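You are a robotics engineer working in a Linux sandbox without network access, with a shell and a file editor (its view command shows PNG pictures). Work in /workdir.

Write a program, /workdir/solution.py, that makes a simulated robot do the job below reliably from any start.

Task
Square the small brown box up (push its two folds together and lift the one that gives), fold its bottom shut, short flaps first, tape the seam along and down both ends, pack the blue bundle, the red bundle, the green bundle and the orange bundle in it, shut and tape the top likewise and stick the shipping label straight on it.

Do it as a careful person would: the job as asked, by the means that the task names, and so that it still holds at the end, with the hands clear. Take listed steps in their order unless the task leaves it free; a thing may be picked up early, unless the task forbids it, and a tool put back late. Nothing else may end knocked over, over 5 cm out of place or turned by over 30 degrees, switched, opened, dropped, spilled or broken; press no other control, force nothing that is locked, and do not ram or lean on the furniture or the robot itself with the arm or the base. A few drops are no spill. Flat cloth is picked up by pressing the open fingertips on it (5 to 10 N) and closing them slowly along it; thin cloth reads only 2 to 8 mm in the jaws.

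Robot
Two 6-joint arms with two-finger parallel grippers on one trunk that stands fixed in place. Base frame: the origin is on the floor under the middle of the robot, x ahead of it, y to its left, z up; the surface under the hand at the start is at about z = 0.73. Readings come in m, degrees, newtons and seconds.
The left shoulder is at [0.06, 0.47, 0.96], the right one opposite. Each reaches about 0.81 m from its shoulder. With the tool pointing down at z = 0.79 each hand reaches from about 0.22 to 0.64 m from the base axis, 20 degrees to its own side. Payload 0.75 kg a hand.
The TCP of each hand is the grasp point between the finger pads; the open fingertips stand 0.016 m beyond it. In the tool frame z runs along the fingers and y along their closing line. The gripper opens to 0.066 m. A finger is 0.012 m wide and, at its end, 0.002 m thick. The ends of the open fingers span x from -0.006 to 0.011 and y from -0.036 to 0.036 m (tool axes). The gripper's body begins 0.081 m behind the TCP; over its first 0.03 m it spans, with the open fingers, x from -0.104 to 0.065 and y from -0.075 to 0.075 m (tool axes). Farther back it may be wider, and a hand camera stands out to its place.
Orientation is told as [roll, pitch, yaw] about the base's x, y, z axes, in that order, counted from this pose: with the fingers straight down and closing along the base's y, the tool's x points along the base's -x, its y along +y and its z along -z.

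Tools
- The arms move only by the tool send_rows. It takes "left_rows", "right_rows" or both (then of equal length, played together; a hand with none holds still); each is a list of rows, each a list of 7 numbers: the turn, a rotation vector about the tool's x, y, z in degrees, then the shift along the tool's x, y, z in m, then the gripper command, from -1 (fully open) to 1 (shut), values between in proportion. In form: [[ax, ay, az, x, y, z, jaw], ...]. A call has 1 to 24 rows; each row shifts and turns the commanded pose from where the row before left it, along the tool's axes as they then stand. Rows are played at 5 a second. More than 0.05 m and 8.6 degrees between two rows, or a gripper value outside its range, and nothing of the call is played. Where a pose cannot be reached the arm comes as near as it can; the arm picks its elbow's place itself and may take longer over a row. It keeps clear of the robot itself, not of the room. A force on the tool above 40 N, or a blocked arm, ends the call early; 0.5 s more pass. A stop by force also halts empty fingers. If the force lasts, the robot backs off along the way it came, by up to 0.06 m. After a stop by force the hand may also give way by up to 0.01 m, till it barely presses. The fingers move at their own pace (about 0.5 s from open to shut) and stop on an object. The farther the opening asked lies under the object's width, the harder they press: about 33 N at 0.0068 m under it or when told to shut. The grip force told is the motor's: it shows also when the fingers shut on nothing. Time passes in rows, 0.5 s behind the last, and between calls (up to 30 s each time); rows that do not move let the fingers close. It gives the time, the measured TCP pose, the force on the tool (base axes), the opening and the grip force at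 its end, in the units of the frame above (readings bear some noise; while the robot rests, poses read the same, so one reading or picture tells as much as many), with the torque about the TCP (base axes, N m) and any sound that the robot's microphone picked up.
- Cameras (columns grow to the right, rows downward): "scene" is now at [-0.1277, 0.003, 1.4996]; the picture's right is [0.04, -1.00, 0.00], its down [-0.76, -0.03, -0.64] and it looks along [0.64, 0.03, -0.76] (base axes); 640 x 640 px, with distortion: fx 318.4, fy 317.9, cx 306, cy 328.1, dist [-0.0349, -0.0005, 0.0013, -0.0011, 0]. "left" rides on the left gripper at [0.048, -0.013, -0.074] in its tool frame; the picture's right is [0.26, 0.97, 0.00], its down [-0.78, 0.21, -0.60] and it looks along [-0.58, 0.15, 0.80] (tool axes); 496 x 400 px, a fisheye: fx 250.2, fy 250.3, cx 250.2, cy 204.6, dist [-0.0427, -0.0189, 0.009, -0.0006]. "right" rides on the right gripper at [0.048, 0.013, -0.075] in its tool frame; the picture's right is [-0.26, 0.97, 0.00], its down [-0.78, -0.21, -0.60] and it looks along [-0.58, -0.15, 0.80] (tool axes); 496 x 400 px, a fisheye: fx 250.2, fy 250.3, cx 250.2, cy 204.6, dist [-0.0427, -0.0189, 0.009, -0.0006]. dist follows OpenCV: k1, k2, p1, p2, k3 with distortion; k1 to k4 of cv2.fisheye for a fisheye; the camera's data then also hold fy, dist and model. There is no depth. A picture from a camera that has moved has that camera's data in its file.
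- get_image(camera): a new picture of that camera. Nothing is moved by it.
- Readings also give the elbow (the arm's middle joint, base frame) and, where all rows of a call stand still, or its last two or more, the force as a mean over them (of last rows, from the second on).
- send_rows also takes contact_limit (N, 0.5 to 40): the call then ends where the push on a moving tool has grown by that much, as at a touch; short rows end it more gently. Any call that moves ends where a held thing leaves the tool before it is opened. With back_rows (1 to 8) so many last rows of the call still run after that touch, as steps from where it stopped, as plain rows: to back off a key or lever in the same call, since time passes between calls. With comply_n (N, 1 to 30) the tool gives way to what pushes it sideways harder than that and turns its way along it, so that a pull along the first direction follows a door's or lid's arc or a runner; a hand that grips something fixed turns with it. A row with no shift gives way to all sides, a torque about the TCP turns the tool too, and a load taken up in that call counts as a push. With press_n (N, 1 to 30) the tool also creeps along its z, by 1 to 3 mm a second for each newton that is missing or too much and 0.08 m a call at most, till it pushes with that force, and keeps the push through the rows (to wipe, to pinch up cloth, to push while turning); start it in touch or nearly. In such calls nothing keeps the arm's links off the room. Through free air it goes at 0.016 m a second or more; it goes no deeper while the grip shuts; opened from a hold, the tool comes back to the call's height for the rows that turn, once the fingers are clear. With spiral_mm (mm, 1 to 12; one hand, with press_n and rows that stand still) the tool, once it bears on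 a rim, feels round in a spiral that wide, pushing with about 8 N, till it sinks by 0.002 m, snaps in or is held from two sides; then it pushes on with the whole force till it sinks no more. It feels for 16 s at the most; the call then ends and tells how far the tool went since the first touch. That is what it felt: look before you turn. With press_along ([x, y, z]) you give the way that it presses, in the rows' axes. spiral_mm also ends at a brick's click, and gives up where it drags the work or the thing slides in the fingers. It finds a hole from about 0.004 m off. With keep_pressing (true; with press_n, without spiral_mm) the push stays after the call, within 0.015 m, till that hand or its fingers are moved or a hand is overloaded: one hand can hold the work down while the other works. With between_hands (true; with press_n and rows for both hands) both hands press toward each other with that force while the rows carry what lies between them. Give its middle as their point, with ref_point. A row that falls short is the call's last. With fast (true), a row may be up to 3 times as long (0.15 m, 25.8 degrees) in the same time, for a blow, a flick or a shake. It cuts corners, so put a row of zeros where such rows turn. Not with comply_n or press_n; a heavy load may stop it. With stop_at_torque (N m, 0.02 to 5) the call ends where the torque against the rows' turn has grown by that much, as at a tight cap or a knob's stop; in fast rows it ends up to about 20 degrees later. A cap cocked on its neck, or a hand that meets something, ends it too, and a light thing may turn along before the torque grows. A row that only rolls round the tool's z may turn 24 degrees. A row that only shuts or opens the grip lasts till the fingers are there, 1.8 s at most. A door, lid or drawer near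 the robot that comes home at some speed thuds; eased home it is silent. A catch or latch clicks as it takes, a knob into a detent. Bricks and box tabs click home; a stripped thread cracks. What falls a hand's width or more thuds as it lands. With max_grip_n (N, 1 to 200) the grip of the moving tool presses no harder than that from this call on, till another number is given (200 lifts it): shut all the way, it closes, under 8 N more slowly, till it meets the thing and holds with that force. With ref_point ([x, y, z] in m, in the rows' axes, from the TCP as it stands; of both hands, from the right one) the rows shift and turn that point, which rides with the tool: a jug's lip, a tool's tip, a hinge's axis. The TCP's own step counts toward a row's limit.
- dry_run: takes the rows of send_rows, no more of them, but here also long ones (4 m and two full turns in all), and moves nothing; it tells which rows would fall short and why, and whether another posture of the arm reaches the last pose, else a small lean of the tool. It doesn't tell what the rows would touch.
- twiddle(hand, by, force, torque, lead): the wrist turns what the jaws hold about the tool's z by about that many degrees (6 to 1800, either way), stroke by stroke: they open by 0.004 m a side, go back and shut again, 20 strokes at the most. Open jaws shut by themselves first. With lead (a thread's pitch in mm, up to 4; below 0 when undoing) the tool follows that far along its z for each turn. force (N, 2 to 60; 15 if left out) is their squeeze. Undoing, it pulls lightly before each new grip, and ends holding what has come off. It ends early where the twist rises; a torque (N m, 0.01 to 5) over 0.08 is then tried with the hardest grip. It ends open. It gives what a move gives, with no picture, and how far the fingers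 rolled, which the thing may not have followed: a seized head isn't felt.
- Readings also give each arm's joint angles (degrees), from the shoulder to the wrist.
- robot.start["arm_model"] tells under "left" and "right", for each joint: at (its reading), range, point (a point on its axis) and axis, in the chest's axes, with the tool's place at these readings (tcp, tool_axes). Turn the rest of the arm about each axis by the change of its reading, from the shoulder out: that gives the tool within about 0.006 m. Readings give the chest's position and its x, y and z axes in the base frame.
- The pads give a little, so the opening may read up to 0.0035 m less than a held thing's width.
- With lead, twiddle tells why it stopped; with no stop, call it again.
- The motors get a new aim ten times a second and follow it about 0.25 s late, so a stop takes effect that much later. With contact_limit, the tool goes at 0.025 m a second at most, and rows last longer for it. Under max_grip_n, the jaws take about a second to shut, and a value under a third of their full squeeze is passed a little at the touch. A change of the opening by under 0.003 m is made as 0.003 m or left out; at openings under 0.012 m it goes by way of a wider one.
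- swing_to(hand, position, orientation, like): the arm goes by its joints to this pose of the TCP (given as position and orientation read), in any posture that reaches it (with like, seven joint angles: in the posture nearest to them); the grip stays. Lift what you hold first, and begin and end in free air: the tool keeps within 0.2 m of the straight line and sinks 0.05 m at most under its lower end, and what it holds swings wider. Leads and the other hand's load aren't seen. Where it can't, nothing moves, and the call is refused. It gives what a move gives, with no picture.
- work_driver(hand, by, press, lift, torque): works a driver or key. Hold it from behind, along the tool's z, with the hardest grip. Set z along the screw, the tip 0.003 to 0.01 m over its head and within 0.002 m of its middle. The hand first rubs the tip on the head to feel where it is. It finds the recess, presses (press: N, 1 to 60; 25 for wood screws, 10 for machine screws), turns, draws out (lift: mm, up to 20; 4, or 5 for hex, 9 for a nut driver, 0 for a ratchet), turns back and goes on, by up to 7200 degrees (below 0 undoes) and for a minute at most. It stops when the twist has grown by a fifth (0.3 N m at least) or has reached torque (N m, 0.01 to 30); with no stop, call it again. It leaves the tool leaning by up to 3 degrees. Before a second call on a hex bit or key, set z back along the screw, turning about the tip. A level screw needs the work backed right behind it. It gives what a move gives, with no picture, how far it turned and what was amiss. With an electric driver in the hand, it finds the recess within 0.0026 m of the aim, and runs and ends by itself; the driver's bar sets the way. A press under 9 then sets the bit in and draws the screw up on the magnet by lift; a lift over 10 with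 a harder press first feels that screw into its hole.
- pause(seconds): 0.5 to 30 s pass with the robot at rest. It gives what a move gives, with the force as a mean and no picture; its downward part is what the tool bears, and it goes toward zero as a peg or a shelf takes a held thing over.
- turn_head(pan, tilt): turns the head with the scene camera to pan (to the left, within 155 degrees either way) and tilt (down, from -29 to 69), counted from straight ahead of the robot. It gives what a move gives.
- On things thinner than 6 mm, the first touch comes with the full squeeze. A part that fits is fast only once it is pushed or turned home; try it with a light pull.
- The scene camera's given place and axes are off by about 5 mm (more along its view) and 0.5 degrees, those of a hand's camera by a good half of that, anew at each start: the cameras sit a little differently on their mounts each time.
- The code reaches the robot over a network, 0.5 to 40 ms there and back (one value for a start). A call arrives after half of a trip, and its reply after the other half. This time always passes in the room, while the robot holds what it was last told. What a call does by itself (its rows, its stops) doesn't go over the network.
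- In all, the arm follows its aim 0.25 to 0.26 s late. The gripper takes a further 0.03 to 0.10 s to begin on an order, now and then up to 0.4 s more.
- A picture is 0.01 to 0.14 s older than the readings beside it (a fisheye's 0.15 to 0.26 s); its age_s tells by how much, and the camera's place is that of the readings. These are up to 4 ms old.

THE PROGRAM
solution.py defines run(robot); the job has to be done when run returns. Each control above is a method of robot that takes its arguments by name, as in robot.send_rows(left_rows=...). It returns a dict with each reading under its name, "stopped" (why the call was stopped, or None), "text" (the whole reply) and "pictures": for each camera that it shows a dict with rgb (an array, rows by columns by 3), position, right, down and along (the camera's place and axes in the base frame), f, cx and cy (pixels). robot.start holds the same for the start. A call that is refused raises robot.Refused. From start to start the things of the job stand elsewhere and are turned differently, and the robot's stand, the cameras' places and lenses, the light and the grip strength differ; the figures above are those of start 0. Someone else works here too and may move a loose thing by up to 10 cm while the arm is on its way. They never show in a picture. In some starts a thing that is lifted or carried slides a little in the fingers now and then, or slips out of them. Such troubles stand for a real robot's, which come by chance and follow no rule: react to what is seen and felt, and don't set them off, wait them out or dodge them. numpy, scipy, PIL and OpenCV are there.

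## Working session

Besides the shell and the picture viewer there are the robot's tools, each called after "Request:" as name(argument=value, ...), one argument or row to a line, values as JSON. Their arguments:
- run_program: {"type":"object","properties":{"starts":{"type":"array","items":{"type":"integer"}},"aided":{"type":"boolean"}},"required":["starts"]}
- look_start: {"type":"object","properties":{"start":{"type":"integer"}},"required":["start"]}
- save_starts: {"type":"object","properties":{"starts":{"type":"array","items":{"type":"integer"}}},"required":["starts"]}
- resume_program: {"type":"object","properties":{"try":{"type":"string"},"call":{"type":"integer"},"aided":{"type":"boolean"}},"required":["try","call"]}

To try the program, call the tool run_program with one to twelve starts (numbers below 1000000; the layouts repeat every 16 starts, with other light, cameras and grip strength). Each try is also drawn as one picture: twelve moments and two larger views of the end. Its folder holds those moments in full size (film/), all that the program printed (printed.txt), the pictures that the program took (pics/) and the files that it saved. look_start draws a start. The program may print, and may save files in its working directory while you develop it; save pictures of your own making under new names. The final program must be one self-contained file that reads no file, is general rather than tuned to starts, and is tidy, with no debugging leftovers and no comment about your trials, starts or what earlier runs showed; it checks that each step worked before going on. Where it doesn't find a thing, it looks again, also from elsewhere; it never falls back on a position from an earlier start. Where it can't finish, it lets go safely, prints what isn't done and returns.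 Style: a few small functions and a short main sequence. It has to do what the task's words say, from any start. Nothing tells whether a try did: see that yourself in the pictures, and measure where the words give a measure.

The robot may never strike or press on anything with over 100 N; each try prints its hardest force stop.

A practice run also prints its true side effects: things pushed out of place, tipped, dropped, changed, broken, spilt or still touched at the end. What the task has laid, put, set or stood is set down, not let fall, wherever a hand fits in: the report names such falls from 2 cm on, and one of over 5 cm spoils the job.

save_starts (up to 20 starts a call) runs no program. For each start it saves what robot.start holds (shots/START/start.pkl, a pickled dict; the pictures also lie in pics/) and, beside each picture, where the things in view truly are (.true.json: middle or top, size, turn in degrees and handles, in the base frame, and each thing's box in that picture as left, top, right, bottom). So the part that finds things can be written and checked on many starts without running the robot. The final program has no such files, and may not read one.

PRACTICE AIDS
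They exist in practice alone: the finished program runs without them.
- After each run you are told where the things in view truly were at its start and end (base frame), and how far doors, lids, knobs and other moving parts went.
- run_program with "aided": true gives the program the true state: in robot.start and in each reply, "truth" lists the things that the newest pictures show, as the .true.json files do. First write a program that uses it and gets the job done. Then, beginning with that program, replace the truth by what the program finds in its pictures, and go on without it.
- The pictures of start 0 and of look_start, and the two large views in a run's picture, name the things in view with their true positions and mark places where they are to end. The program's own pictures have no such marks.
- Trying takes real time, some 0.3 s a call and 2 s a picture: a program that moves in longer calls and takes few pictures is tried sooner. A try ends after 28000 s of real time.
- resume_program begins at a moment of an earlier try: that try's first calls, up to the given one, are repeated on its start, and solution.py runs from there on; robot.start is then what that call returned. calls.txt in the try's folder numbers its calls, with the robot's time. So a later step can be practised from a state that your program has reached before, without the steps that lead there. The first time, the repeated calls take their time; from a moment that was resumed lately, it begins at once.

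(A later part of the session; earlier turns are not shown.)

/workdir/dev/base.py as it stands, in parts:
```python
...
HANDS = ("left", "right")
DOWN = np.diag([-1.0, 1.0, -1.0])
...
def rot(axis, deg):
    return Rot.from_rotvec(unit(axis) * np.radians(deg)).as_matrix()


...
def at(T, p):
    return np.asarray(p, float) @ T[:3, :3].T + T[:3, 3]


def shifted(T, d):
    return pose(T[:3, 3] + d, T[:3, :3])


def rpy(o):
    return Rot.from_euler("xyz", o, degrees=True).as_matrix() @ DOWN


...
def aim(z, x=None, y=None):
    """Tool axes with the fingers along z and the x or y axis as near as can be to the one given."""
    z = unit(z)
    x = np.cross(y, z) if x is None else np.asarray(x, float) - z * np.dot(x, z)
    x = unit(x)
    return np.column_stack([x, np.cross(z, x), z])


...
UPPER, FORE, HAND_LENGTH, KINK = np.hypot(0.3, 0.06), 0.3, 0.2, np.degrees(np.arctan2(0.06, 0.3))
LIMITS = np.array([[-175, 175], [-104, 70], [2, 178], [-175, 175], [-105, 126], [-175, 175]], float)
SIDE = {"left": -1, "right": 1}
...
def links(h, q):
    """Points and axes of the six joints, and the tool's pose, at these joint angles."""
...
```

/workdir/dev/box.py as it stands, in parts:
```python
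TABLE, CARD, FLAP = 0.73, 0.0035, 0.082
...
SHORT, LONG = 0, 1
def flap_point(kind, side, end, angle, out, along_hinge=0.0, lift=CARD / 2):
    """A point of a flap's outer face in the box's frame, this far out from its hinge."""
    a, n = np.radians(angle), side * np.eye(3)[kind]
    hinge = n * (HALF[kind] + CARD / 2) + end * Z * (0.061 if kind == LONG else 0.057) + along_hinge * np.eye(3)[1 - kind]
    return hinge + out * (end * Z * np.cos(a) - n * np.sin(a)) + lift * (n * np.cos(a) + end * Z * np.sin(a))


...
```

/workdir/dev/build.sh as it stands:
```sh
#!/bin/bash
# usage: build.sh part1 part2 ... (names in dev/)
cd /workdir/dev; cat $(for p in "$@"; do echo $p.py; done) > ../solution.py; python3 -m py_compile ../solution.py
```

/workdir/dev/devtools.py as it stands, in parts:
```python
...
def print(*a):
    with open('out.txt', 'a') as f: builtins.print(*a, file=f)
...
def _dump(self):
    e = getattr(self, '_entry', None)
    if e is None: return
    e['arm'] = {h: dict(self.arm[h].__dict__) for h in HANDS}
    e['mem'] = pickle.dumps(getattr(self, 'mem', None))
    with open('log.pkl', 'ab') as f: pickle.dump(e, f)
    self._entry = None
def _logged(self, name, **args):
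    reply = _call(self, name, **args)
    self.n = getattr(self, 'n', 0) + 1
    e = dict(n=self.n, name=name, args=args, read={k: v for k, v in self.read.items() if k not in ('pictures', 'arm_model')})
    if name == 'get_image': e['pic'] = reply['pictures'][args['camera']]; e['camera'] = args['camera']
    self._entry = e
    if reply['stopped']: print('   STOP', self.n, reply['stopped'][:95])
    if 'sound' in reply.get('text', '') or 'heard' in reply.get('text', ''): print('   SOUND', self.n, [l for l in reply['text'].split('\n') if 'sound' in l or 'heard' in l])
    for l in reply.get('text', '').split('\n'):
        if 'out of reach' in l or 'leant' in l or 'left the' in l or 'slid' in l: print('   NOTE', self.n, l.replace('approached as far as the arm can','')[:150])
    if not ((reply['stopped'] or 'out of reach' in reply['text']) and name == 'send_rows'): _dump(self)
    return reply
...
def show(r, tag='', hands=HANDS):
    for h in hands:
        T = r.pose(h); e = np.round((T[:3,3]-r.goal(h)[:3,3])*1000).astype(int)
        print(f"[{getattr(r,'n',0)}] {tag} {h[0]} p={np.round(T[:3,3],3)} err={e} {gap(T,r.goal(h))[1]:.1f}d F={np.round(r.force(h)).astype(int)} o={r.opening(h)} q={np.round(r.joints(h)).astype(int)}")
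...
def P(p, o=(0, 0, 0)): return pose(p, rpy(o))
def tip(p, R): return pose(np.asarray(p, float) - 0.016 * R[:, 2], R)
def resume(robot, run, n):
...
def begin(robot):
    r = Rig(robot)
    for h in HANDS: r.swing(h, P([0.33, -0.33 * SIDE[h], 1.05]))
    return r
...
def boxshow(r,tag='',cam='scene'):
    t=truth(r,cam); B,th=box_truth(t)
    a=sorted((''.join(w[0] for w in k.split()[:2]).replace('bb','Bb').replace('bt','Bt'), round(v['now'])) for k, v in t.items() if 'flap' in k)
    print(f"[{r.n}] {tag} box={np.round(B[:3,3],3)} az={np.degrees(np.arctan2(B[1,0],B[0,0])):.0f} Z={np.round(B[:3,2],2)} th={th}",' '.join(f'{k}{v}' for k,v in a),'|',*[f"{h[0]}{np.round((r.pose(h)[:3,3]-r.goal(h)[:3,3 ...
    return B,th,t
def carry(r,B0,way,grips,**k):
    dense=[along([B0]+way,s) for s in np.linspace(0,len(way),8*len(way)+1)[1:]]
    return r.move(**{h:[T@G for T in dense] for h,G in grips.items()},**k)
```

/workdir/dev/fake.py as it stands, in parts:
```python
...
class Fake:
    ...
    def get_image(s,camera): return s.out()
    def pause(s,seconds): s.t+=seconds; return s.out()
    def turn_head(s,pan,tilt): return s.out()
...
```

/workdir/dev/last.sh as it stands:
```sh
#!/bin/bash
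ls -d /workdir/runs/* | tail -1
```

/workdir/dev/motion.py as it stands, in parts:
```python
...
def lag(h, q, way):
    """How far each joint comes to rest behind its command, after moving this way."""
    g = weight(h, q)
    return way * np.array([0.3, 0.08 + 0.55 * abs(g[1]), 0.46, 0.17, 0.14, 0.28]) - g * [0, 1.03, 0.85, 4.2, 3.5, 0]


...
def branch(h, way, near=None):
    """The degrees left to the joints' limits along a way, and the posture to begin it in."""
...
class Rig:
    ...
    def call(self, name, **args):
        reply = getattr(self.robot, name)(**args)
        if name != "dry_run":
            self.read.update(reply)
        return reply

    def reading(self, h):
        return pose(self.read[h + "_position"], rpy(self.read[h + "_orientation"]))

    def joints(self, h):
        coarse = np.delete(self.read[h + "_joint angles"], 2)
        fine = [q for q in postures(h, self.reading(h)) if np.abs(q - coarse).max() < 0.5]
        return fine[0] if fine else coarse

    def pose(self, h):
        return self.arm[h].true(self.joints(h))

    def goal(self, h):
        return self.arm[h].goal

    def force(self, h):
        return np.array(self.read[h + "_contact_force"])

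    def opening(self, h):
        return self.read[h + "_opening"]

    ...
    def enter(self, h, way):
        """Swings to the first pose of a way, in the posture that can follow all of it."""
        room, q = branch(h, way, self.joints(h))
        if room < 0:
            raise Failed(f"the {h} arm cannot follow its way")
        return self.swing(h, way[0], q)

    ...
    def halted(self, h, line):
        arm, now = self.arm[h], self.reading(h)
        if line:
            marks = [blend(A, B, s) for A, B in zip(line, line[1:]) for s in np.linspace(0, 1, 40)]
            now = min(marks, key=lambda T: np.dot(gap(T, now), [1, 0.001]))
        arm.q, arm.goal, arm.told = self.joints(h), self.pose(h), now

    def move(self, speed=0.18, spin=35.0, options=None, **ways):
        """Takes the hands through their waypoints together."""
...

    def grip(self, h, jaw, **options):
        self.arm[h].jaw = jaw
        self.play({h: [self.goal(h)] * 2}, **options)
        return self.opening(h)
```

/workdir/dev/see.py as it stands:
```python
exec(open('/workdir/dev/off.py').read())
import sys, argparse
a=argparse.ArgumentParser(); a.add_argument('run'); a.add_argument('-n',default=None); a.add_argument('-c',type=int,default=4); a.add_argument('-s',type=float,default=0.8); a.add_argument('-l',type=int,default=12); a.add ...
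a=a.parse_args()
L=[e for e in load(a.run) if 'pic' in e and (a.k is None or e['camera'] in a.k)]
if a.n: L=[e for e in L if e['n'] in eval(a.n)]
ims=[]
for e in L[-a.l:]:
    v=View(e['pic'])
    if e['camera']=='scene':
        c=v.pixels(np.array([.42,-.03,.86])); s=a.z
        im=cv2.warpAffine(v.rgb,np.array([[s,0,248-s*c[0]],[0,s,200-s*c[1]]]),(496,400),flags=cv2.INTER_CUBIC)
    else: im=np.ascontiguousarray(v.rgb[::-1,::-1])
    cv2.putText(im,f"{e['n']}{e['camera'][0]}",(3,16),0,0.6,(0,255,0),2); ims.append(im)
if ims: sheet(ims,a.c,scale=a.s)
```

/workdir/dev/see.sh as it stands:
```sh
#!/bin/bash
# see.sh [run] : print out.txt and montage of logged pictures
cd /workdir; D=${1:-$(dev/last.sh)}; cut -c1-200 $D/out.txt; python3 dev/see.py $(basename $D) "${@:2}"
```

View /tmp/m.png

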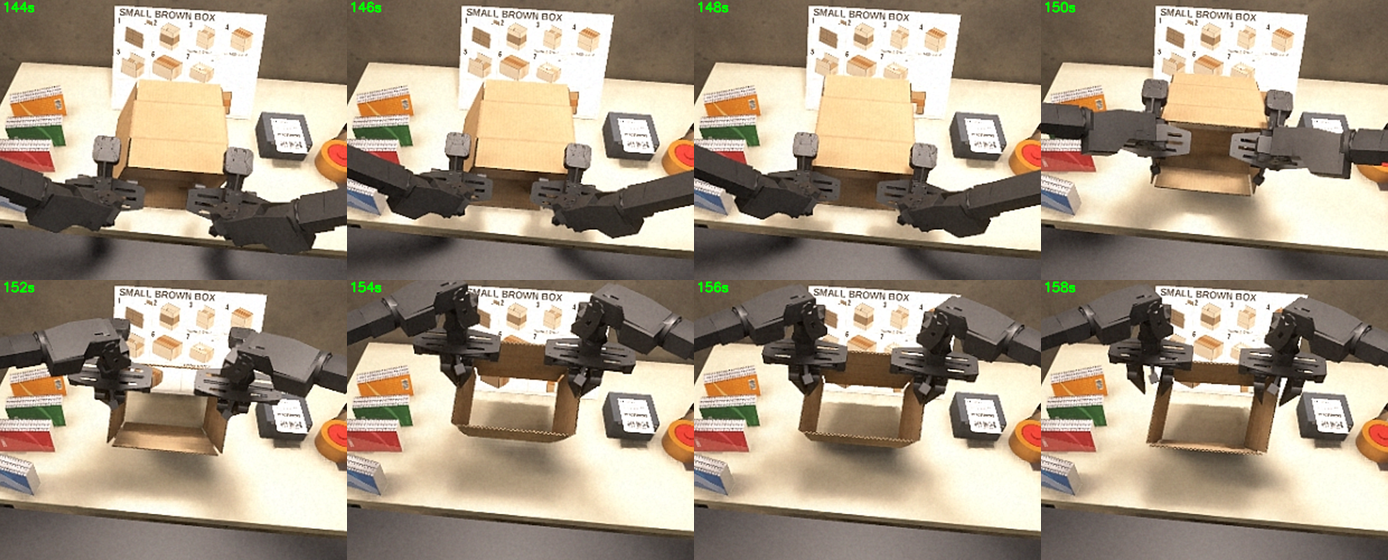

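```bash
cd /workdir
python3 - <<'E'
s=open('dev/motion.py').read()
s=s.replace('''        arm, now = self.arm[h], self.reading(h)
''','''        arm, q = self.arm[h], self.joints(h)
        now = links(h, q + lag(h, q, 0))[2]
''')
s=s[:s.index('    def grip(self')]+'''    def grip(self, force=200, **jaws):
        for h, jaw in jaws.items():
            self.arm[h].jaw = jaw
        rows = {h + "_rows": [[0.0] * 6 + [float(jaw)]] for h, jaw in jaws.items()}
        for _ in range(2):
            self.call("send_rows", max_grip_n=force, **rows)
'''
open('dev/motion.py','w').write(s)
s=open('dev/devtools.py').read()
s=s.replace("def _logged(self, name, **args):\n","def _logged(self, name, **args):\n    _dump(self)\n")
s=s.replace("if 'out of reach' in l or 'leant' in l or 'left the' in l or 'slid' in l:","if 'out of reach' in l or 'leant' in l or 'slid' in l:")
open('dev/devtools.py','w').write(s)
E
cat > dev/e12.py <<'E'
def run(robot):
    r = resume(robot,'015',138)
    B,th,t=boxshow(r)
    for h in HANDS: r.arm[h].jaw=-1
    def both(p,pitch,back=0,yaw=0):
        return {h:pose(p,rot(Z,yaw))@pose([0,-SIDE[h]*0.11175,0],rpy([0,pitch-90,0]))@pose([0,0,-back]) for h in HANDS}
    p=at(B,[0,0,-0.139+0.016])
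    r.move(right=shifted(r.goal('right'),[0,-0.12,0.03]))
    for h in HANDS:
        r.enter(h,[both(p+[-0.07,0,0.12],45)[h],both(p,45)[h]]); show(r,'',[h])
    r.move(**both(p,45,0.08)); r.move(speed=0.06,**both(p,45)); boxshow(r,'in')
    r.grip(2,left=1,right=1); show(r); boxshow(r,'pinched')
    for q,pitch,yaw in [([.36,-.02,.90],45,0),([.38,-.02,.97],45,0),([.39,-.02,1.02],45,0),([.39,-.02,1.02],57,0),([.37,-.04,1.015],57,45),([.37,-.04,.996],57,45)]:
        r.move(speed=0.08,**both(q,pitch,0,yaw)); boxshow(r,str(pitch)); print(r.read['left_grasp_force'],r.read['right_grasp_force'],r.opening('left'),r.opening('right'))
    r.grip(left=0,right=0); boxshow(r,'open')
    r.move(speed=0.08,**both(q,pitch,0.05,yaw)); boxshow(r,'free')
E
dev/build.sh base motion box devtools e12; python3 dev/fake.py 015 138 | tail
```

```text
dry ok: calls 27 time 21
```

Request:
resume_program(
  try="015_start15",
  call=138,
  aided=true,
)

```text
start 15: the program ran to its end; ended at 133 s after 27 calls; force stops 0; side effects: none; picture: runs/028_start15/film.png
truly, at the start (base frame, m): small brown box middle [0.446, 0.022, 0.732], turned -90.0 degrees; blue bundle middle [0.291, 0.351, 0.78], turned -101.0 degrees; small brown box inside top [0.391, 0.022, 0.816], turned -90.0 degrees; red bundle middle [0.411, 0.281, 0.78], turned -86.0 degrees; green bundle middle [0.484, 0.33, 0.78], turned -79.0 degrees; orange bundle middle [0.586, 0.354, 0.78], turned 112.0 degrees; shipping label middle [0.521, -0.34, 0.805], turned -90.0 degrees; small brown box left bottom flap middle [0.347, 0.05, 0.739], turned to 0.0 degrees (shut 90.0, open 0.0); small brown box front bottom flap middle [0.343, 0.022, 0.732], turned to 0.0 degrees (shut 90.0, open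 0.0); small brown box left wall middle [0.446, 0.05, 0.739], turned to 2.0 degrees (shut 90.0, open 0.0); small brown box back bottom flap middle [0.343, -0.142, 0.741], turned to 0.0 degrees (shut 90.0, open 0.0); small brown box back wall middle [0.446, -0.142, 0.741], turned to 178.0 degrees (shut 90.0, open 0.0); small brown box left top flap middle [0.545, 0.05, 0.739], turned to 0.0 degrees (shut 90.0, open 0.0); small brown box front top flap middle [0.549, 0.022, 0.732], turned to 0.0 degrees (shut 90.0, open 0.0); small brown box back top flap middle [0.549, -0.142, 0.741], turned to 0.0 degrees (shut 90.0, open 0.0); leaflet middle [0.735, -0.06, 0.863], turned -90.0 degrees
truly, at the end (base frame, m): small brown box middle [0.441, 0.04, 0.732], turned -46.0 degrees; blue bundle middle [0.291, 0.351, 0.78], turned -101.0 degrees; red bundle middle [0.401, 0.338, 0.78], turned -85.0 degrees; green bundle middle [0.484, 0.33, 0.78], turned -79.0 degrees; orange bundle middle [0.586, 0.354, 0.78], turned 112.0 degrees; shipping label middle [0.521, -0.34, 0.805], turned -90.0 degrees; small brown box back bottom flap middle [0.394, -0.058, 0.897], turned to -0.6 degrees (shut 90.0, open 0.0); small brown box back wall middle [0.468, 0.013, 0.896], turned to 103.1 degrees (shut 90.0, open 0.0); small brown box right bottom flap middle [0.462, -0.123, 0.813], turned to -0.6 degrees (shut 90.0, open 0.0); small brown box left bottom flap middle [0.306, 0.037, 0.814], turned to 1.2 degrees (shut 90.0, open 0.0); small brown box right wall middle [0.533, -0.053, 0.814], turned to 76.9 degrees (shut 90.0, open 0.0); small brown box left wall middle [0.376, 0.107, 0.814], turned to 76.9 degrees (shut 90.0, open 0.0); small brown box back top flap middle [0.541,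 0.085, 0.896], turned to 0.4 degrees (shut 90.0, open 0.0); small brown box right top flap middle [0.603, 0.016, 0.814], turned to 0.5 degrees (shut 90.0, open 0.0); small brown box left top flap middle [0.447, 0.176, 0.814], turned to 0.0 degrees (shut 90.0, open 0.0); small brown box front bottom flap middle [0.368, -0.032, 0.732], turned to 1.0 degrees (shut 90.0, open 0.0)
truly, parts that move: small brown box left bottom flap turns from 90 (shut) to 0 (open) degrees: 0 at the start, -1.3 to 1.3 on the way, 1.2 at the end; small brown box front bottom flap turns from 90 (shut) to 0 (open) degrees: 0 at the start, 0 to 1 on the way, 1 at the end; small brown box left wall turns from 90 (shut) to 0 (open) degrees: 2 at the start, 2 to 89.3 on the way, 76.9 at the end; small brown box back bottom flap turns from 90 (shut) to 0 (open) degrees: 0 at the start, -1.6 to 0 on the way, -0.6 at the end; small brown box back wall turns from 90 (shut) to 0 (open) degrees: 178 at the start, 90.7 to 178 on the way, 103.1 at the end; small brown box left top flap turns from 90 (shut) to 0 (open) degrees: 0 at the start, 0 to 0 on the way, 0 at the end; small brown box front top flap turns from 90 (shut) to 0 (open) degrees: 0 at the start, 0 to 0 on the way, 0 at the end; small brown box back top flap turns from 90 (shut) to 0 (open) degrees: 0 at the start, 0 to 0.4 on the way, 0.4 at the end
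```

```bash
cd /workdir; dev/see.sh "" -l 8 -s 0.7
```

```text
[139]  box=[ 0.441 -0.022  0.816] az=89 Z=[ 1.   -0.01  0.  ] th=76.9 Bb0 Bt0 fb0 lb0 lt0 rb0 rt0 | l[ 5 -2  4] r[0 2 7]
[141]  l p=[0.247 0.09  0.936] err=[-1 -1  0] 0.2d F=[ 1 -1  3] o=0.0 q=[ 83  14 109 -52  63 110]
[142]  r p=[ 0.249 -0.132  0.936] err=[0 0 0] 0.3d F=[ 2  6 -2] o=0.066 q=[ 82   7 118 -53  61 112]
[145] in box=[ 0.441 -0.022  0.816] az=89 Z=[ 1.   -0.01  0.  ] th=76.9 Bb0 Bt0 fb0 lb0 lt0 rb0 rt0 | l[1 1 1] r[0 0 0]
[147]  l p=[0.321 0.089 0.817] err=[ 2 -2  1] 0.6d F=[-1  0  2] o=0.0029 q=[ 73  31 109 -67  47 124]
[147]  r p=[ 0.32  -0.128  0.817] err=[1 5 1] 1.0d F=[0 2 1] o=0.003 q=[ 71  26 119 -73  44 130]
[148] pinched box=[ 0.441 -0.019  0.816] az=89 Z=[ 1.   -0.02  0.  ] th=86.4 Bb0 Bt0 fb0 lb0 lt0 rb-1 rt0 | l[ 2 -2  1] r[1 5 1]
[150] 45 box=[ 0.475 -0.019  0.895] az=89 Z=[ 1.   -0.02 -0.02] th=87.2 Bb0 fb0 lb-1 lt0 rb0 rt0 | l[-5 -4  0] r[-4  6  1]
16.0 16.0 0.0027 0.0029
[152] 45 box=[ 0.493 -0.02   0.962] az=89 Z=[ 1.   -0.02 -0.03] th=87.4 Bb0 fb0 lb-1 lt0 rb0 rt0 | l[-5 -5 -1] r[-4  7  0]
16.2 15.0 0.0027 0.0029
[154] 45 box=[ 0.502 -0.02   1.009] az=89 Z=[ 1.   -0.02 -0.04] th=87.4 Bb0 fb0 lb-1 lt0 rb0 rt0 | l[-6 -5 -2] r[-5  7 -1]
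16.3 16.0 0.0027 0.0029
[156] 57 box=[ 0.497 -0.02   0.986] az=89 Z=[ 0.97 -0.02 -0.25] th=87.7 Bb0 fb0 lb-1 lt0 rb0 rt0 | l[-5 -5 -1] r[-5  6  0]
16.0 16.1 0.0027 0.0029
[158] 57 box=[0.448 0.037 0.977] az=132 Z=[ 0.71  0.65 -0.29] th=89.2 Bb0 fb0 lb1 lt0 rb0 rt0 | l[-1 -1 -1] r[-4  6  1]
15.9 16.3 0.0027 0.0029
[160] 57 box=[0.448 0.035 0.958] az=132 Z=[ 0.71  0.65 -0.29] th=89.3 Bb0 Bt0 fb0 lb1 lt0 rb-1 rt0 | l[-1 -2 -1] r[-3  4  1]
16.2 15.3 0.0027 0.0029
[163] open box=[0.454 0.027 0.816] az=134 Z=[ 0.72  0.7  -0.  ] th=77.1 Bb-1 Bt0 fb1 lb1 lt0 rb-1 rt0 | l[-2 -2 -1] r[ 1 -1 -1]
[165] free box=[0.455 0.027 0.816] az=134 Z=[ 0.72  0.7  -0.  ] th=76.9 Bb-1 Bt0 fb1 lb1 lt0 rb-1 rt0 | l[-1 -1  0] r[1 0 0]
```

View /tmp/m.png

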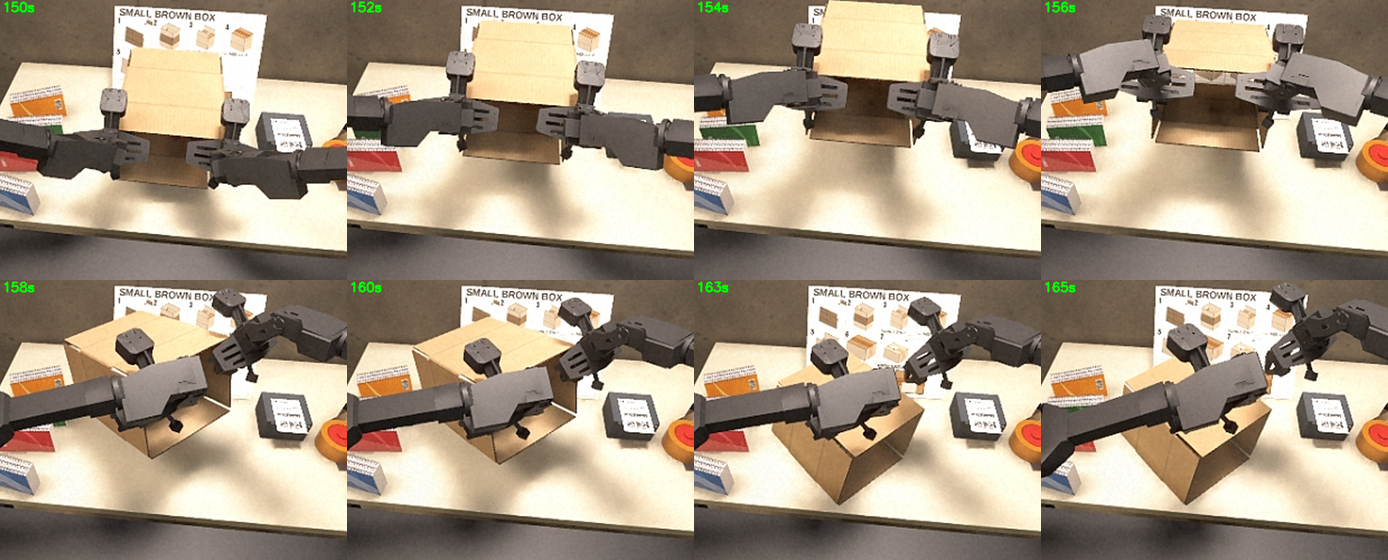

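```bash
cd /workdir
cat > dev/e12.py <<'E'
def pinch(h,rel):
    return pose([-SIDE[h]*0.11175,0,-0.139+0.016],rot(X,rel)@np.column_stack([-Y,X,Z]))
def tilted(xe,y,tilt,lift=0,yaw=0):
    R=rot(Y,tilt)@np.column_stack([Y,Z,X]); T=pose(np.array([xe,y,TABLE+lift])-R@[0,-0.086,0.143],R)
    return pose(T[:3,3],rot(Z,yaw)@R)
def push(B,kind,side,end,ang,lean,flip,out=0.06,hinge=0.0):
    n=side*B[:3,kind]; R=aim(-n*np.sin(np.radians(lean))-Z*np.cos(np.radians(lean)),x=-n*flip)
    return tip(at(B,flap_point(kind,side,end,ang,out,hinge)),R)
def fold(r,B,kind,end,steps,sides):
    ways={}
    for h in HANDS:
        def way(flip):
            w=[push(B,kind,sides[h],end,a,l,flip) for a,l in steps]; n=sides[h]*B[:3,kind]
            return [shifted(w[0],0.03*n+0.05*Z),shifted(w[0],0.02*n)]+w
        ways[h]=max((way(f) for f in (1,-1)),key=lambda w:min(branch(h,w)[0],10))
        r.enter(h,ways[h]); show(r,'',[h])
    r.move(**{h:w[1] for h,w in ways.items()})
    for i in range(2,len(steps)+2):
        r.move(speed=0.06,**{h:w[i] for h,w in ways.items()}); boxshow(r,str(steps[i-2]))
    return ways
def run(robot):
    r = resume(robot,'015',138)
    B,th,t=boxshow(r)
    for h in HANDS: r.arm[h].jaw=-1
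    G={h:pinch(h,45) for h in HANDS}
    r.move(right=shifted(r.goal('right'),[0,-0.12,0.03]))
    for h in HANDS:
        r.enter(h,[shifted(B@G[h],[-0.07,0,0.12]),B@G[h]])
    r.move(**{h:B@G[h]@pose([0,0,-0.08]) for h in HANDS}); r.move(speed=0.06,**{h:B@G[h] for h in HANDS})
    r.grip(left=1,right=1); show(r); boxshow(r,'pinched')
    M=tilted(0.48,-0.02,45)
    carry(r,B,[shifted(B,[0,0,0.01]),tilted(0.54,-0.02,22,0.01),tilted(0.48,-0.02,45,0.01),M],G,speed=0.12); boxshow(r,'half')
    for h in HANDS:
        r.grip(**{h:0.3}); G[h]=pinch(h,-10); r.move(spin=45,**{h:M@G[h]}); r.grip(**{h:1}); boxshow(r,'regrip')
    E=tilted(0.284,-0.05,90,0,45)
    carry(r,M,[shifted(M,[0,0,0.01]),tilted(0.38,-0.03,68,0.01),tilted(0.284,-0.04,90,0.012),shifted(E,[0,0,0.012]),E],G,speed=0.12); boxshow(r,'down'); show(r)
    r.grip(left=0,right=0); r.move(**{h:shifted(r.goal(h)@pose([0,0,-0.01]),[0,0,0.035]) for h in HANDS})
    r.move(**{h:P([0.33, -0.33 * SIDE[h], 1.07]) for h in HANDS}); r.grip(left=1,right=1)
    B,th,t=boxshow(r,'free')
    w=fold(r,B,SHORT,-1,[(0,45),(30,45),(60,45),(90,40),(115,30),(135,20)],{'left':1,'right':-1})
    r.move(speed=0.08,**{h:[w[h][-2],w[h][-3],w[h][0]] for h in HANDS}); B,th,t=boxshow(r,'free')
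E
dev/build.sh base motion box devtools e12; sed -i "s/^    def pause(s,seconds)/    def dry_run(s,**a): return {'text':'','stopped':None}\n    def pause(s,seconds)/" dev/fake.py; python3 dev/fake.py 015 138 2>&1| tail -5
```

```text
LONG ROW 13 left [ 0.543 -8.654  0.071  0.005  0.    -0.007  0.3  ]
LONG ROW 19 right [-0.427 -8.776 -0.102  0.005 -0.    -0.006  0.3  ]
dry ok: calls 49 time 44
```

```bash
cd /workdir; sed -i 's/spin=45,//' dev/e12.py; dev/build.sh base motion box devtools e12
```

```text
(no output)
```

Request:
resume_program(
  try="015_start15",
  call=138,
  aided=true,
)

```text
start 15: the program ran to its end; ended at 156 s after 49 calls; force stops 0; side effects: none; picture: runs/029_start15/film.png
truly, at the start (base frame, m): small brown box middle [0.446, 0.022, 0.732], turned -90.0 degrees; blue bundle middle [0.291, 0.351, 0.78], turned -101.0 degrees; small brown box inside top [0.391, 0.022, 0.816], turned -90.0 degrees; red bundle middle [0.411, 0.281, 0.78], turned -86.0 degrees; green bundle middle [0.484, 0.33, 0.78], turned -79.0 degrees; orange bundle middle [0.586, 0.354, 0.78], turned 112.0 degrees; shipping label middle [0.521, -0.34, 0.805], turned -90.0 degrees; small brown box left bottom flap middle [0.347, 0.05, 0.739], turned to 0.0 degrees (shut 90.0, open 0.0); small brown box front bottom flap middle [0.343, 0.022, 0.732], turned to 0.0 degrees (shut 90.0, open 0.0); small brown box left wall middle [0.446, 0.05, 0.739], turned to 2.0 degrees (shut 90.0, open 0.0); small brown box back bottom flap middle [0.343, -0.142, 0.741], turned to 0.0 degrees (shut 90.0, open 0.0); small brown box back wall middle [0.446, -0.142, 0.741], turned to 178.0 degrees (shut 90.0, open 0.0); small brown box left top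 flap middle [0.545, 0.05, 0.739], turned to 0.0 degrees (shut 90.0, open 0.0); small brown box front top flap middle [0.549, 0.022, 0.732], turned to 0.0 degrees (shut 90.0, open 0.0); small brown box back top flap middle [0.549, -0.142, 0.741], turned to 0.0 degrees (shut 90.0, open 0.0); leaflet middle [0.735, -0.06, 0.863], turned -90.0 degrees
truly, at the end (base frame, m): small brown box middle [0.318, -0.127, 0.874], turned -3.0 degrees; blue bundle middle [0.291, 0.351, 0.78], turned -101.0 degrees; small brown box inside top [0.323, -0.042, 0.929], turned -3.0 degrees; red bundle middle [0.401, 0.338, 0.78], turned -85.0 degrees; green bundle middle [0.484, 0.33, 0.78], turned -79.0 degrees; orange bundle middle [0.586, 0.354, 0.78], turned 112.0 degrees; shipping label middle [0.521, -0.34, 0.805], turned -90.0 degrees; small brown box right bottom flap middle [0.479, -0.066, 0.973], turned to 1.3 degrees (shut 90.0, open 0.0); small brown box left bottom flap middle [0.258, -0.053, 0.973], turned to 1.4 degrees (shut 90.0, open 0.0); small brown box front bottom flap middle [0.318, -0.128, 0.977], turned to -1.4 degrees (shut 90.0, open 0.0); small brown box back bottom flap middle [0.419, 0.009, 0.977], turned to -1.3 degrees (shut 90.0, open 0.0); small brown box right wall middle [0.48, -0.066, 0.874], turned to 55.3 degrees (shut 90.0, open 0.0); small brown box left wall middle [0.257, -0.052, 0.874], turned to 55.3 degrees (shut 90.0, open 0.0); small brown box back wall middle [0.419, 0.008, 0.874], turned to 124.7 degrees (shut 90.0, open 0.0); small brown box right top flap middle [0.48, -0.067, 0.775], turned to -0.1 degrees (shut 90.0, open 0.0); small brown box left top flap middle [0.257, -0.052, 0.775], turned to 0.0 degrees (shut 90.0, open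 0.0)
truly, parts that move: small brown box left bottom flap turns from 90 (shut) to 0 (open) degrees: 0 at the start, -2.7 to 4.8 on the way, 1.4 at the end; small brown box front bottom flap turns from 90 (shut) to 0 (open) degrees: 0 at the start, -3.2 to 1 on the way, -1.4 at the end; small brown box left wall turns from 90 (shut) to 0 (open) degrees: 2 at the start, 2 to 90.7 on the way, 55.3 at the end; small brown box back bottom flap turns from 90 (shut) to 0 (open) degrees: 0 at the start, -2.8 to 0 on the way, -1.3 at the end; small brown box back wall turns from 90 (shut) to 0 (open) degrees: 178 at the start, 89.3 to 178 on the way, 124.7 at the end; small brown box left top flap turns from 90 (shut) to 0 (open) degrees: 0 at the start, 0 to 0 on the way, 0 at the end; small brown box front top flap turns from 90 (shut) to 0 (open) degrees: 0 at the start, -1.2 to 1.4 on the way, -1.2 at the end; small brown box back top flap turns from 90 (shut) to 0 (open) degrees: 0 at the start, -2.3 to 1.3 on the way, 0.2 at the end
```

```bash
cd /workdir; dev/see.sh "" -l 12 -s 0.7
```

```text
[139]  box=[ 0.441 -0.022  0.816] az=89 Z=[ 1.   -0.01  0.  ] th=76.9 Bb0 Bt0 fb0 lb0 lt0 rb0 rt0 | l[ 5 -2  4] r[0 2 7]
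[146]  l p=[0.32  0.088 0.817] err=[ 1 -3  1] 0.6d F=[-1  3  1] o=0.0024 q=[ 73  30 110 -67  47 124]
[146]  r p=[ 0.317 -0.128  0.817] err=[0 5 1] 1.0d F=[-1 -1  3] o=0.0025 q=[ 71  26 119 -72  45 130]
[147] pinched box=[ 0.442 -0.021  0.818] az=89 Z=[ 1.   -0.02  0.02] th=87.8 Bb0 Bt0 fb1 lb-1 lt0 rb1 rt0 | l[ 1 -3  1] r[0 5 1]
[149] half box=[ 0.425 -0.02   0.894] az=90 Z=[ 0.69  0.   -0.73] th=87.8 Bb0 fb1 lb-2 lt0 rb2 rt0 | l[-5 -5 -1] r[-5  6  2]
[155] regrip box=[ 0.429 -0.022  0.893] az=89 Z=[ 0.68 -0.02 -0.73] th=88.9 Bb0 fb1 lb0 lt0 rb0 rt0 | l[-8 -8 -1] r[-3  5  2]
[161] regrip box=[ 0.433 -0.018  0.891] az=90 Z=[ 0.68 -0.   -0.73] th=87.9 Bb0 fb1 lb0 lt0 rb-1 rt0 | l[-6 -6 -2] r[-3  5  1]
[163] down box=[ 0.36  -0.052  0.878] az=132 Z=[-0.03 -0.03 -1.  ] th=90.7 Bb0 fb1 lb1 lt0 rb0 rt0 | l[-2  0 -3] r[-6  7  1]
[163]  l p=[0.289 0.029 0.993] err=[-2  0 -3] 0.7d F=[-2  8 -2] o=0.0024 q=[ 66  32  57  -9  95 110]
[163]  r p=[ 0.443 -0.122  0.997] err=[-6  7  1] 0.9d F=[-10  -5  -3] o=0.0024 q=[42 25 67  1 78 -4]
[170] free box=[ 0.357 -0.055  0.874] az=133 Z=[-0. -0. -1.] th=88.2 Bb0 fb1 ft1 lb1 rb0 rt0 | l[-4  1 -1] r[-1 -1 -2]
[171]  l p=[0.251 0.058 1.053] err=[0 0 1] 0.1d F=[0 0 3] o=0.0 q=[  73   -5  109  -30   39 -136]
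[172]  r p=[ 0.462 -0.168  1.053] err=[-1  0  0] 0.3d F=[-13  -5  -4] o=0.0 q=[ 22  41  41  45 111  81]
[175] (0, 45) box=[ 0.358 -0.057  0.874] az=134 Z=[ 0. -0. -1.] th=86.5 Bb0 fb1 lb3 lt0 rb3 rt0 | l[-1  1  0] r[ 2 -2  0]
[177] (30, 45) box=[ 0.358 -0.038  0.874] az=164 Z=[-0.  0. -1.] th=47.0 Bb-2 Bt0 fb-2 lb5 lt0 rb5 rt0 | l[-1  1 -1] r[ 2 -3  0]
[179] (60, 45) box=[ 0.364 -0.016  0.874] az=176 Z=[ 0. -0. -1.] th=32.4 Bb-2 fb-1 lb3 lt0 rb3 rt0 | l[-1  0  4] r[ 1 -3  1]
[181] (90, 40) box=[ 0.365 -0.012  0.874] az=178 Z=[ 0.  0. -1.] th=26.2 Bb-3 Bt-2 fb-3 lb5 lt0 rb4 rt0 | l[-2 -6 15] r[ 8 -5 14]
[183] (115, 30) box=[ 0.365 -0.008  0.874] az=179 Z=[-0.  0. -1.] th=24.2 Bb-1 Bt-2 fb-1 lb2 lt0 rb3 rt0 | l[ 2 -8 25] r[ 5  0 26]
[185] (135, 20) box=[ 0.365 -0.004  0.874] az=179 Z=[ 0.  0. -1.] th=24.1 Bb-1 fb-1 lb3 lt0 rb3 rt0 | l[ 10 -10  42] r[-1 11 43]
[187] free box=[ 0.369 -0.045  0.874] az=177 Z=[ 0. -0. -1.] th=55.3 Bb-1 fb-1 ft-1 lb1 lt0 rb1 rt0 | l[-1 -1  1] r[0 0 0]
```

View /tmp/m.png

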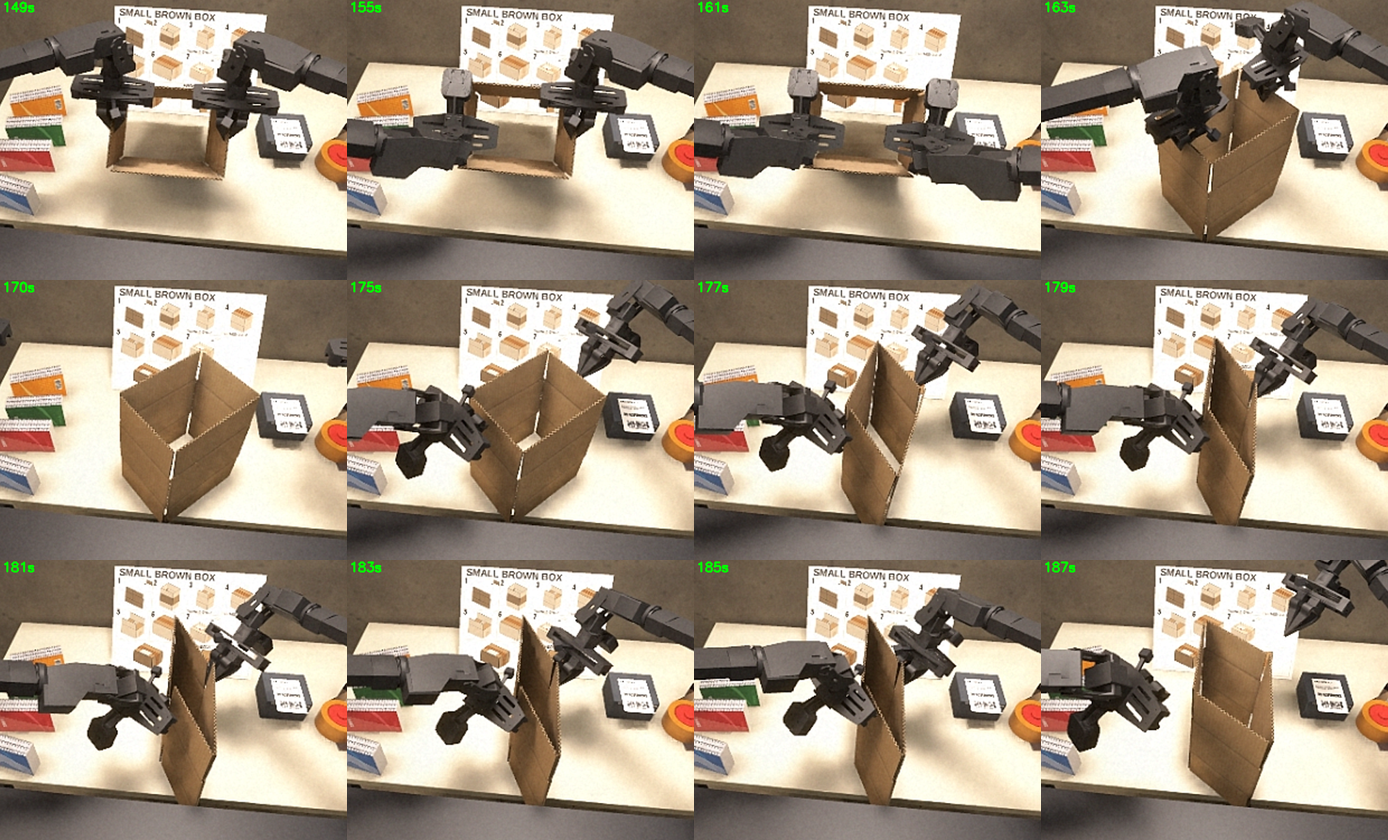

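```bash
cd /workdir
cp dev/e12.py dev/turn_ok.py
cat >> dev/devtools.py <<'E'
def push(B,kind,side,end,ang,lean,flip,out=0.06,hinge=0.0):
    n=side*B[:3,kind]; R=aim(-n*np.sin(np.radians(lean))-Z*np.cos(np.radians(lean)),x=-n*flip)
    return tip(at(B,flap_point(kind,side,end,ang,out,hinge)),R)
def best(h,ways,near=None):
    return max(ways,key=lambda w:min(branch(h,w)[0],10))
def park(r,*hands): r.move(**{h:P([0.33, -0.33 * SIDE[h], 1.07]) for h in hands or HANDS})
E
cat > dev/e13.py <<'E'
def hold_long(r,h,B,side,end,x):
    n=side*B[:3,1]
    def way(flip):
        R=aim(-Z*np.cos(0.5)-B[:3,0]*np.sin(0.5)*np.sign(x),y=n*flip); T=pose(at(B,flap_point(LONG,side,end,0,FLAP-0.012,x,0)),R)
        return [shifted(T,[0,0,0.06]),T]
    w=best(h,[way(1),way(-1)]); r.grip(**{h:-0.3}); r.enter(h,w); r.move(speed=0.06,**{h:w[1]}); r.grip(**{h:1}); show(r,'',[h]); return w
def fold1(r,h,B,kind,side,end,steps,hinge):
    def way(flip):
        w=[push(B,kind,side,end,a,l,flip,0.065,hinge) for a,l in steps]; n=side*B[:3,kind]
        return [shifted(w[0],0.03*n+0.05*Z),shifted(w[0],0.02*n)]+w
    w=best(h,[way(1),way(-1)]); r.grip(**{h:1}); r.enter(h,w); r.move(**{h:w[1]})
    for i in range(2,len(steps)+2):
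        r.move(speed=0.06,**{h:w[i]}); boxshow(r,str(steps[i-2]))
    r.move(speed=0.08,**{h:[w[-2],w[-3],shifted(w[-4],[0,0,0.03]),w[0]]})
def run(robot):
    r = resume(robot,'029',170)
    B,th,t=boxshow(r)
    steps=[(10,40),(25,40),(45,40),(65,40),(90,35),(115,25),(135,15)]
    w=hold_long(r,'left',B,1,-1,0.07); boxshow(r,'held')
    fold1(r,'right',B,SHORT,-1,-1,steps,0.035); boxshow(r,'free')
    r.grip(left=-0.3); r.move(left=w[0]); park(r)
    B,th,t=boxshow(r)
    w=hold_long(r,'right',B,-1,-1,-0.07); boxshow(r,'held')
    fold1(r,'left',B,SHORT,1,-1,steps,-0.035); boxshow(r,'free')
    r.grip(right=-0.3); r.move(right=w[0]); park(r); boxshow(r)
E
dev/build.sh base motion box devtools e13; python3 dev/fake.py 029 170 2>&1| tail -5
```

```text
    w=best(h,[way(1),way(-1)]); r.grip(**{h:1}); r.enter(h,w); r.move(**{h:w[1]})
                                                 ~~~~~~~^^^^^
  File "/workdir/solution.py", line 233, in enter
    raise Failed(f"the {h} arm cannot follow its way")
<run_path>.Failed: the right arm cannot follow its way
```

```bash
cd /workdir; cat > dev/e14.py <<'E'
def run(robot):
    r = begin(robot); r.grip(left=1,right=1)
    def drag(R,p,z,press,tag):
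        r.move(right=tip([*p,z+0.03],R)); r.move(speed=0.04,right=tip([*p,z-press],R))
        out=[]
        for dy in (0.04,-0.04,0.04):
            r.move(speed=0.04,right=tip([p[0],p[1]+dy,z-press],R)); out.append((np.round(r.force('right'),1),np.round((r.pose('right')[:3,3]-r.goal('right')[:3,3])*1000).astype(int)))
        print(tag,press,*out); r.move(right=tip([*p,z+0.03],R))
    r.move(left=tip([0.44,0.08,0.78],DOWN)); r.move(speed=0.04,left=tip([0.44,0.08,0.742-0.022],DOWN)); show(r)
    for R,tag in ((DOWN,'down'),(rpy([0,-35,0]),'pitch'),(rpy([30,0,0]),'roll')):
        for press in (-0.01,0.006,0.012): drag(R,(0.43,-0.15),0.743,press,tag)
    boxshow(r)
E
dev/build.sh base motion box devtools e14; python3 dev/fake.py 15 2>&1| tail -5
```

```text
dry ok: calls 61 time 106
```

Request:
run_program(
  starts=[15],
  aided=true,
)

```text
start 15: the program ran to its end; ended at 108 s after 61 calls; force stops 0; side effects: ship left is still touched; picture: runs/030_start15/film.png
truly, at the start (base frame, m): small brown box middle [0.446, 0.022, 0.732], turned -90.0 degrees; blue bundle middle [0.291, 0.351, 0.78], turned -101.0 degrees; small brown box inside top [0.391, 0.022, 0.816], turned -90.0 degrees; red bundle middle [0.411, 0.281, 0.78], turned -86.0 degrees; green bundle middle [0.484, 0.33, 0.78], turned -79.0 degrees; orange bundle middle [0.586, 0.354, 0.78], turned 112.0 degrees; shipping label middle [0.521, -0.34, 0.805], turned -90.0 degrees; small brown box left bottom flap middle [0.347, 0.05, 0.739], turned to 0.0 degrees (shut 90.0, open 0.0); small brown box front bottom flap middle [0.343, 0.022, 0.732], turned to 0.0 degrees (shut 90.0, open 0.0); small brown box left wall middle [0.446, 0.05, 0.739], turned to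 2.0 degrees (shut 90.0, open 0.0); small brown box back bottom flap middle [0.343, -0.142, 0.741], turned to 0.0 degrees (shut 90.0, open 0.0); small brown box back wall middle [0.446, -0.142, 0.741], turned to 178.0 degrees (shut 90.0, open 0.0); small brown box left top flap middle [0.545, 0.05, 0.739], turned to 0.0 degrees (shut 90.0, open 0.0); small brown box front top flap middle [0.549, 0.022, 0.732], turned to 0.0 degrees (shut 90.0, open 0.0); small brown box back top flap middle [0.549, -0.142, 0.741], turned to 0.0 degrees (shut 90.0, open 0.0); leaflet middle [0.735, -0.06, 0.863], turned -90.0 degrees
truly, at the end (base frame, m): small brown box middle [0.466, 0.022, 0.732], turned -83.0 degrees; blue bundle middle [0.291, 0.351, 0.78], turned -101.0 degrees; small brown box inside top [0.412, 0.015, 0.816], turned -83.0 degrees; red bundle middle [0.411, 0.281, 0.78], turned -86.0 degrees; green bundle middle [0.484, 0.33, 0.78], turned -79.0 degrees; orange bundle middle [0.586, 0.354, 0.78], turned 112.0 degrees; shipping label middle [0.521, -0.34, 0.805], turned -90.0 degrees; small brown box left wall middle [0.463, 0.049, 0.738], turned to 2.0 degrees (shut 90.0, open 0.0); small brown box back bottom flap middle [0.384, -0.154, 0.741], turned to 0.0 degrees (shut 90.0, open 0.0); small brown box back wall middle [0.486, -0.142, 0.741], turned to 178.0 degrees (shut 90.0, open 0.0); small brown box left bottom flap middle [0.365, 0.037, 0.738], turned to 0.0 degrees (shut 90.0, open 0.0); small brown box left top flap middle [0.561, 0.061, 0.738], turned to 0.0 degrees (shut 90.0, open 0.0); small brown box front bottom flap middle [0.364, 0.01, 0.732], turned to 0.1 degrees (shut 90.0, open 0.0); small brown box front top flap middle [0.568,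 0.034, 0.732], turned to 0.0 degrees (shut 90.0, open 0.0); small brown box back top flap middle [0.588, -0.129, 0.742], turned to -1.1 degrees (shut 90.0, open 0.0); label feeder middle [0.547, -0.34, 0.767], turned -90.0 degrees
truly, parts that move: small brown box left bottom flap turns from 90 (shut) to 0 (open) degrees: 0 at the start, 0 to 0 on the way, 0 at the end; small brown box front bottom flap turns from 90 (shut) to 0 (open) degrees: 0 at the start, 0 to 0.1 on the way, 0.1 at the end; small brown box left wall turns from 90 (shut) to 0 (open) degrees: 2 at the start, 2 to 2 on the way, 2 at the end; small brown box back bottom flap turns from 90 (shut) to 0 (open) degrees: 0 at the start, 0 to 0 on the way, 0 at the end; small brown box back wall turns from 90 (shut) to 0 (open) degrees: 178 at the start, 178 to 178 on the way, 178 at the end; small brown box left top flap turns from 90 (shut) to 0 (open) degrees: 0 at the start, 0 to 0 on the way, 0 at the end; small brown box front top flap turns from 90 (shut) to 0 (open) degrees: 0 at the start, 0 to 0 on the way, 0 at the end; small brown box back top flap turns from 90 (shut) to 0 (open) degrees: 0 at the start, -1.1 to 0 on the way, -1.1 at the end
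```

```bash
cd /workdir; sed 's/array//g' $(dev/last.sh)/out.txt
```

```text
[6]  l p=[0.442 0.077 0.753] err=[ 2 -3 17] 0.9d F=[-7  9 20] o=0.0 q=[46 54 63  0 62 46]
[6]  r p=[ 0.33  -0.331  1.05 ] err=[ 0 -1  0] 0.3d F=[5 2 2] o=0.0 q=[ 27 -11 104   0  87  27]
down -0.01 (([-6.2, -7.4,  1.7]), ([ 0, -1,  2])) (([ 7.2,  5.6, -3.6]), ([0, 0, 0])) (([-6.2, -7.3,  2. ]), ([-1, -2,  0]))
down 0.006 (([ -4.7, -11.9,  10.6]), ([ 13, -14,   6])) (([4.8, 7.8, 0.3]), ([-2, 10,  7])) (([ -5.8, -11.8,  11.4]), ([ 14, -17,   6]))
down 0.012 (([-11.2, -20.1,  21.7]), ([ 18, -23,  12])) (([4.3, 9.3, 5.9]), ([-2, 17, 13])) (([ -5. , -15.4,  17.2]), ([ 21, -22,  12]))
pitch -0.01 (([-4.4, -6.4,  2.8]), ([-2, -2, -1])) (([ 4.2,  5.7, -4.6]), ([-2,  0, -1])) (([-3.5, -6.1,  3.4]), ([-1, -2, -1]))
pitch 0.006 (([ -5.7, -13.9,  15.2]), ([ 15, -16,   9])) (([1.6, 7.7, 2.2]), ([-4, 13,  9])) (([ -2.9, -12.8,  12.7]), ([ 18, -18,   9]))
pitch 0.012 (([ -6.6, -17.2,  21. ]), ([ 19, -16,  15])) (([1.6, 8.7, 4.1]), ([-4, 20, 15])) (([ -5. , -16.5,  19.5]), ([ 23, -20,  15]))
roll -0.01 (([-6.1, -4.3,  2.4]), ([ 0, -1,  2])) (([ 6.5,  4. , -4.2]), ([-1,  1,  1])) (([-6.4, -3.4,  2.6]), ([-2,  0,  0]))
roll 0.006 (([-4.5, -8.9,  9.6]), ([ 11, -10,   8])) (([ 2.8,  4.6, -0.4]), ([-3,  7,  7])) (([-3.6, -9.9, 10.7]), ([ 16, -15,   8]))
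roll 0.012 (([ -6.2, -13. ,  17.1]), ([ 16, -12,  14])) (([4. , 7.7, 2.5]), ([-3, 12, 13])) (([ -2.6, -12.5,  14.6]), ([ 20, -16,  14]))
[61]  box=[ 0.476 -0.06   0.816] az=97 Z=[ 0.99  0.12 -0.  ] th=2.0 Bb0 Bt-1 fb0 ft0 lb0 lt0 | l[12 -3 17] r[-2 -2  0]
```

```bash
cd /workdir
sed -i 's/\[-104, 70\], \[2, 178\]/[-104, 70], [20, 178]/' dev/base.py
python3 - <<'E'
s=open('dev/devtools.py').read()
s=s.replace('''def push(B,kind,side,end,ang,lean,flip,out=0.06,hinge=0.0):
    n=side*B[:3,kind]; R=aim(''','''def push(B,kind,side,end,ang,lean,flip,out=0.06,hinge=0.0,aside=0):
    n=side*B[:3,kind]; R=rot(n,aside)@aim(''')
open('dev/devtools.py','w').write(s)
s=open('dev/e13.py').read()
s=s.replace("def way(flip):\n        w=[push(B,kind,side,end,a,l,flip,0.065,hinge)","def way(flip,aside):\n        w=[push(B,kind,side,end,a,l,flip,0.065,hinge,aside)")
s=s.replace("w=best(h,[way(1),way(-1)]); r.grip(**{h:1})","w=best(h,[way(f,a) for a in (0,12,-12,24,-24) for f in (1,-1)]); r.grip(**{h:1})")
open('dev/e13.py','w').write(s)
E
dev/build.sh base motion box devtools e13; python3 dev/fake.py 029 170 2>&1| tail -5; grep ' p=' /tmp/fake/out.txt
```

```text
JUMP 64 left [ 66.  -8. 105.  -7.  46. 180.] [  66.   -8.  105.   -7.   46. -180.]
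LIMIT 64 left [ 66.  -8. 105.  -6.  46. 179.]
JUMP 64 left [  66.   -8.  105.   -7.   46. -180.] [ 66.  -8. 105.  -6.  46. 179.]
LIMIT 64 left [ 66.  -8. 105.  -6.  46. 179.]
dry ok: calls 67 time 59
[177]  l p=[0.369 0.052 1.01 ] err=[-1 -2  6] 1.0d F=[ 2 -1  0] o=0.0 q=[55 13 87 -5 50 11]
[209]  r p=[ 0.342 -0.161  1.009] err=[-2  3  4] 0.9d F=[2 2 1] o=0.0 q=[  34   13   88   29   85 -103]
```

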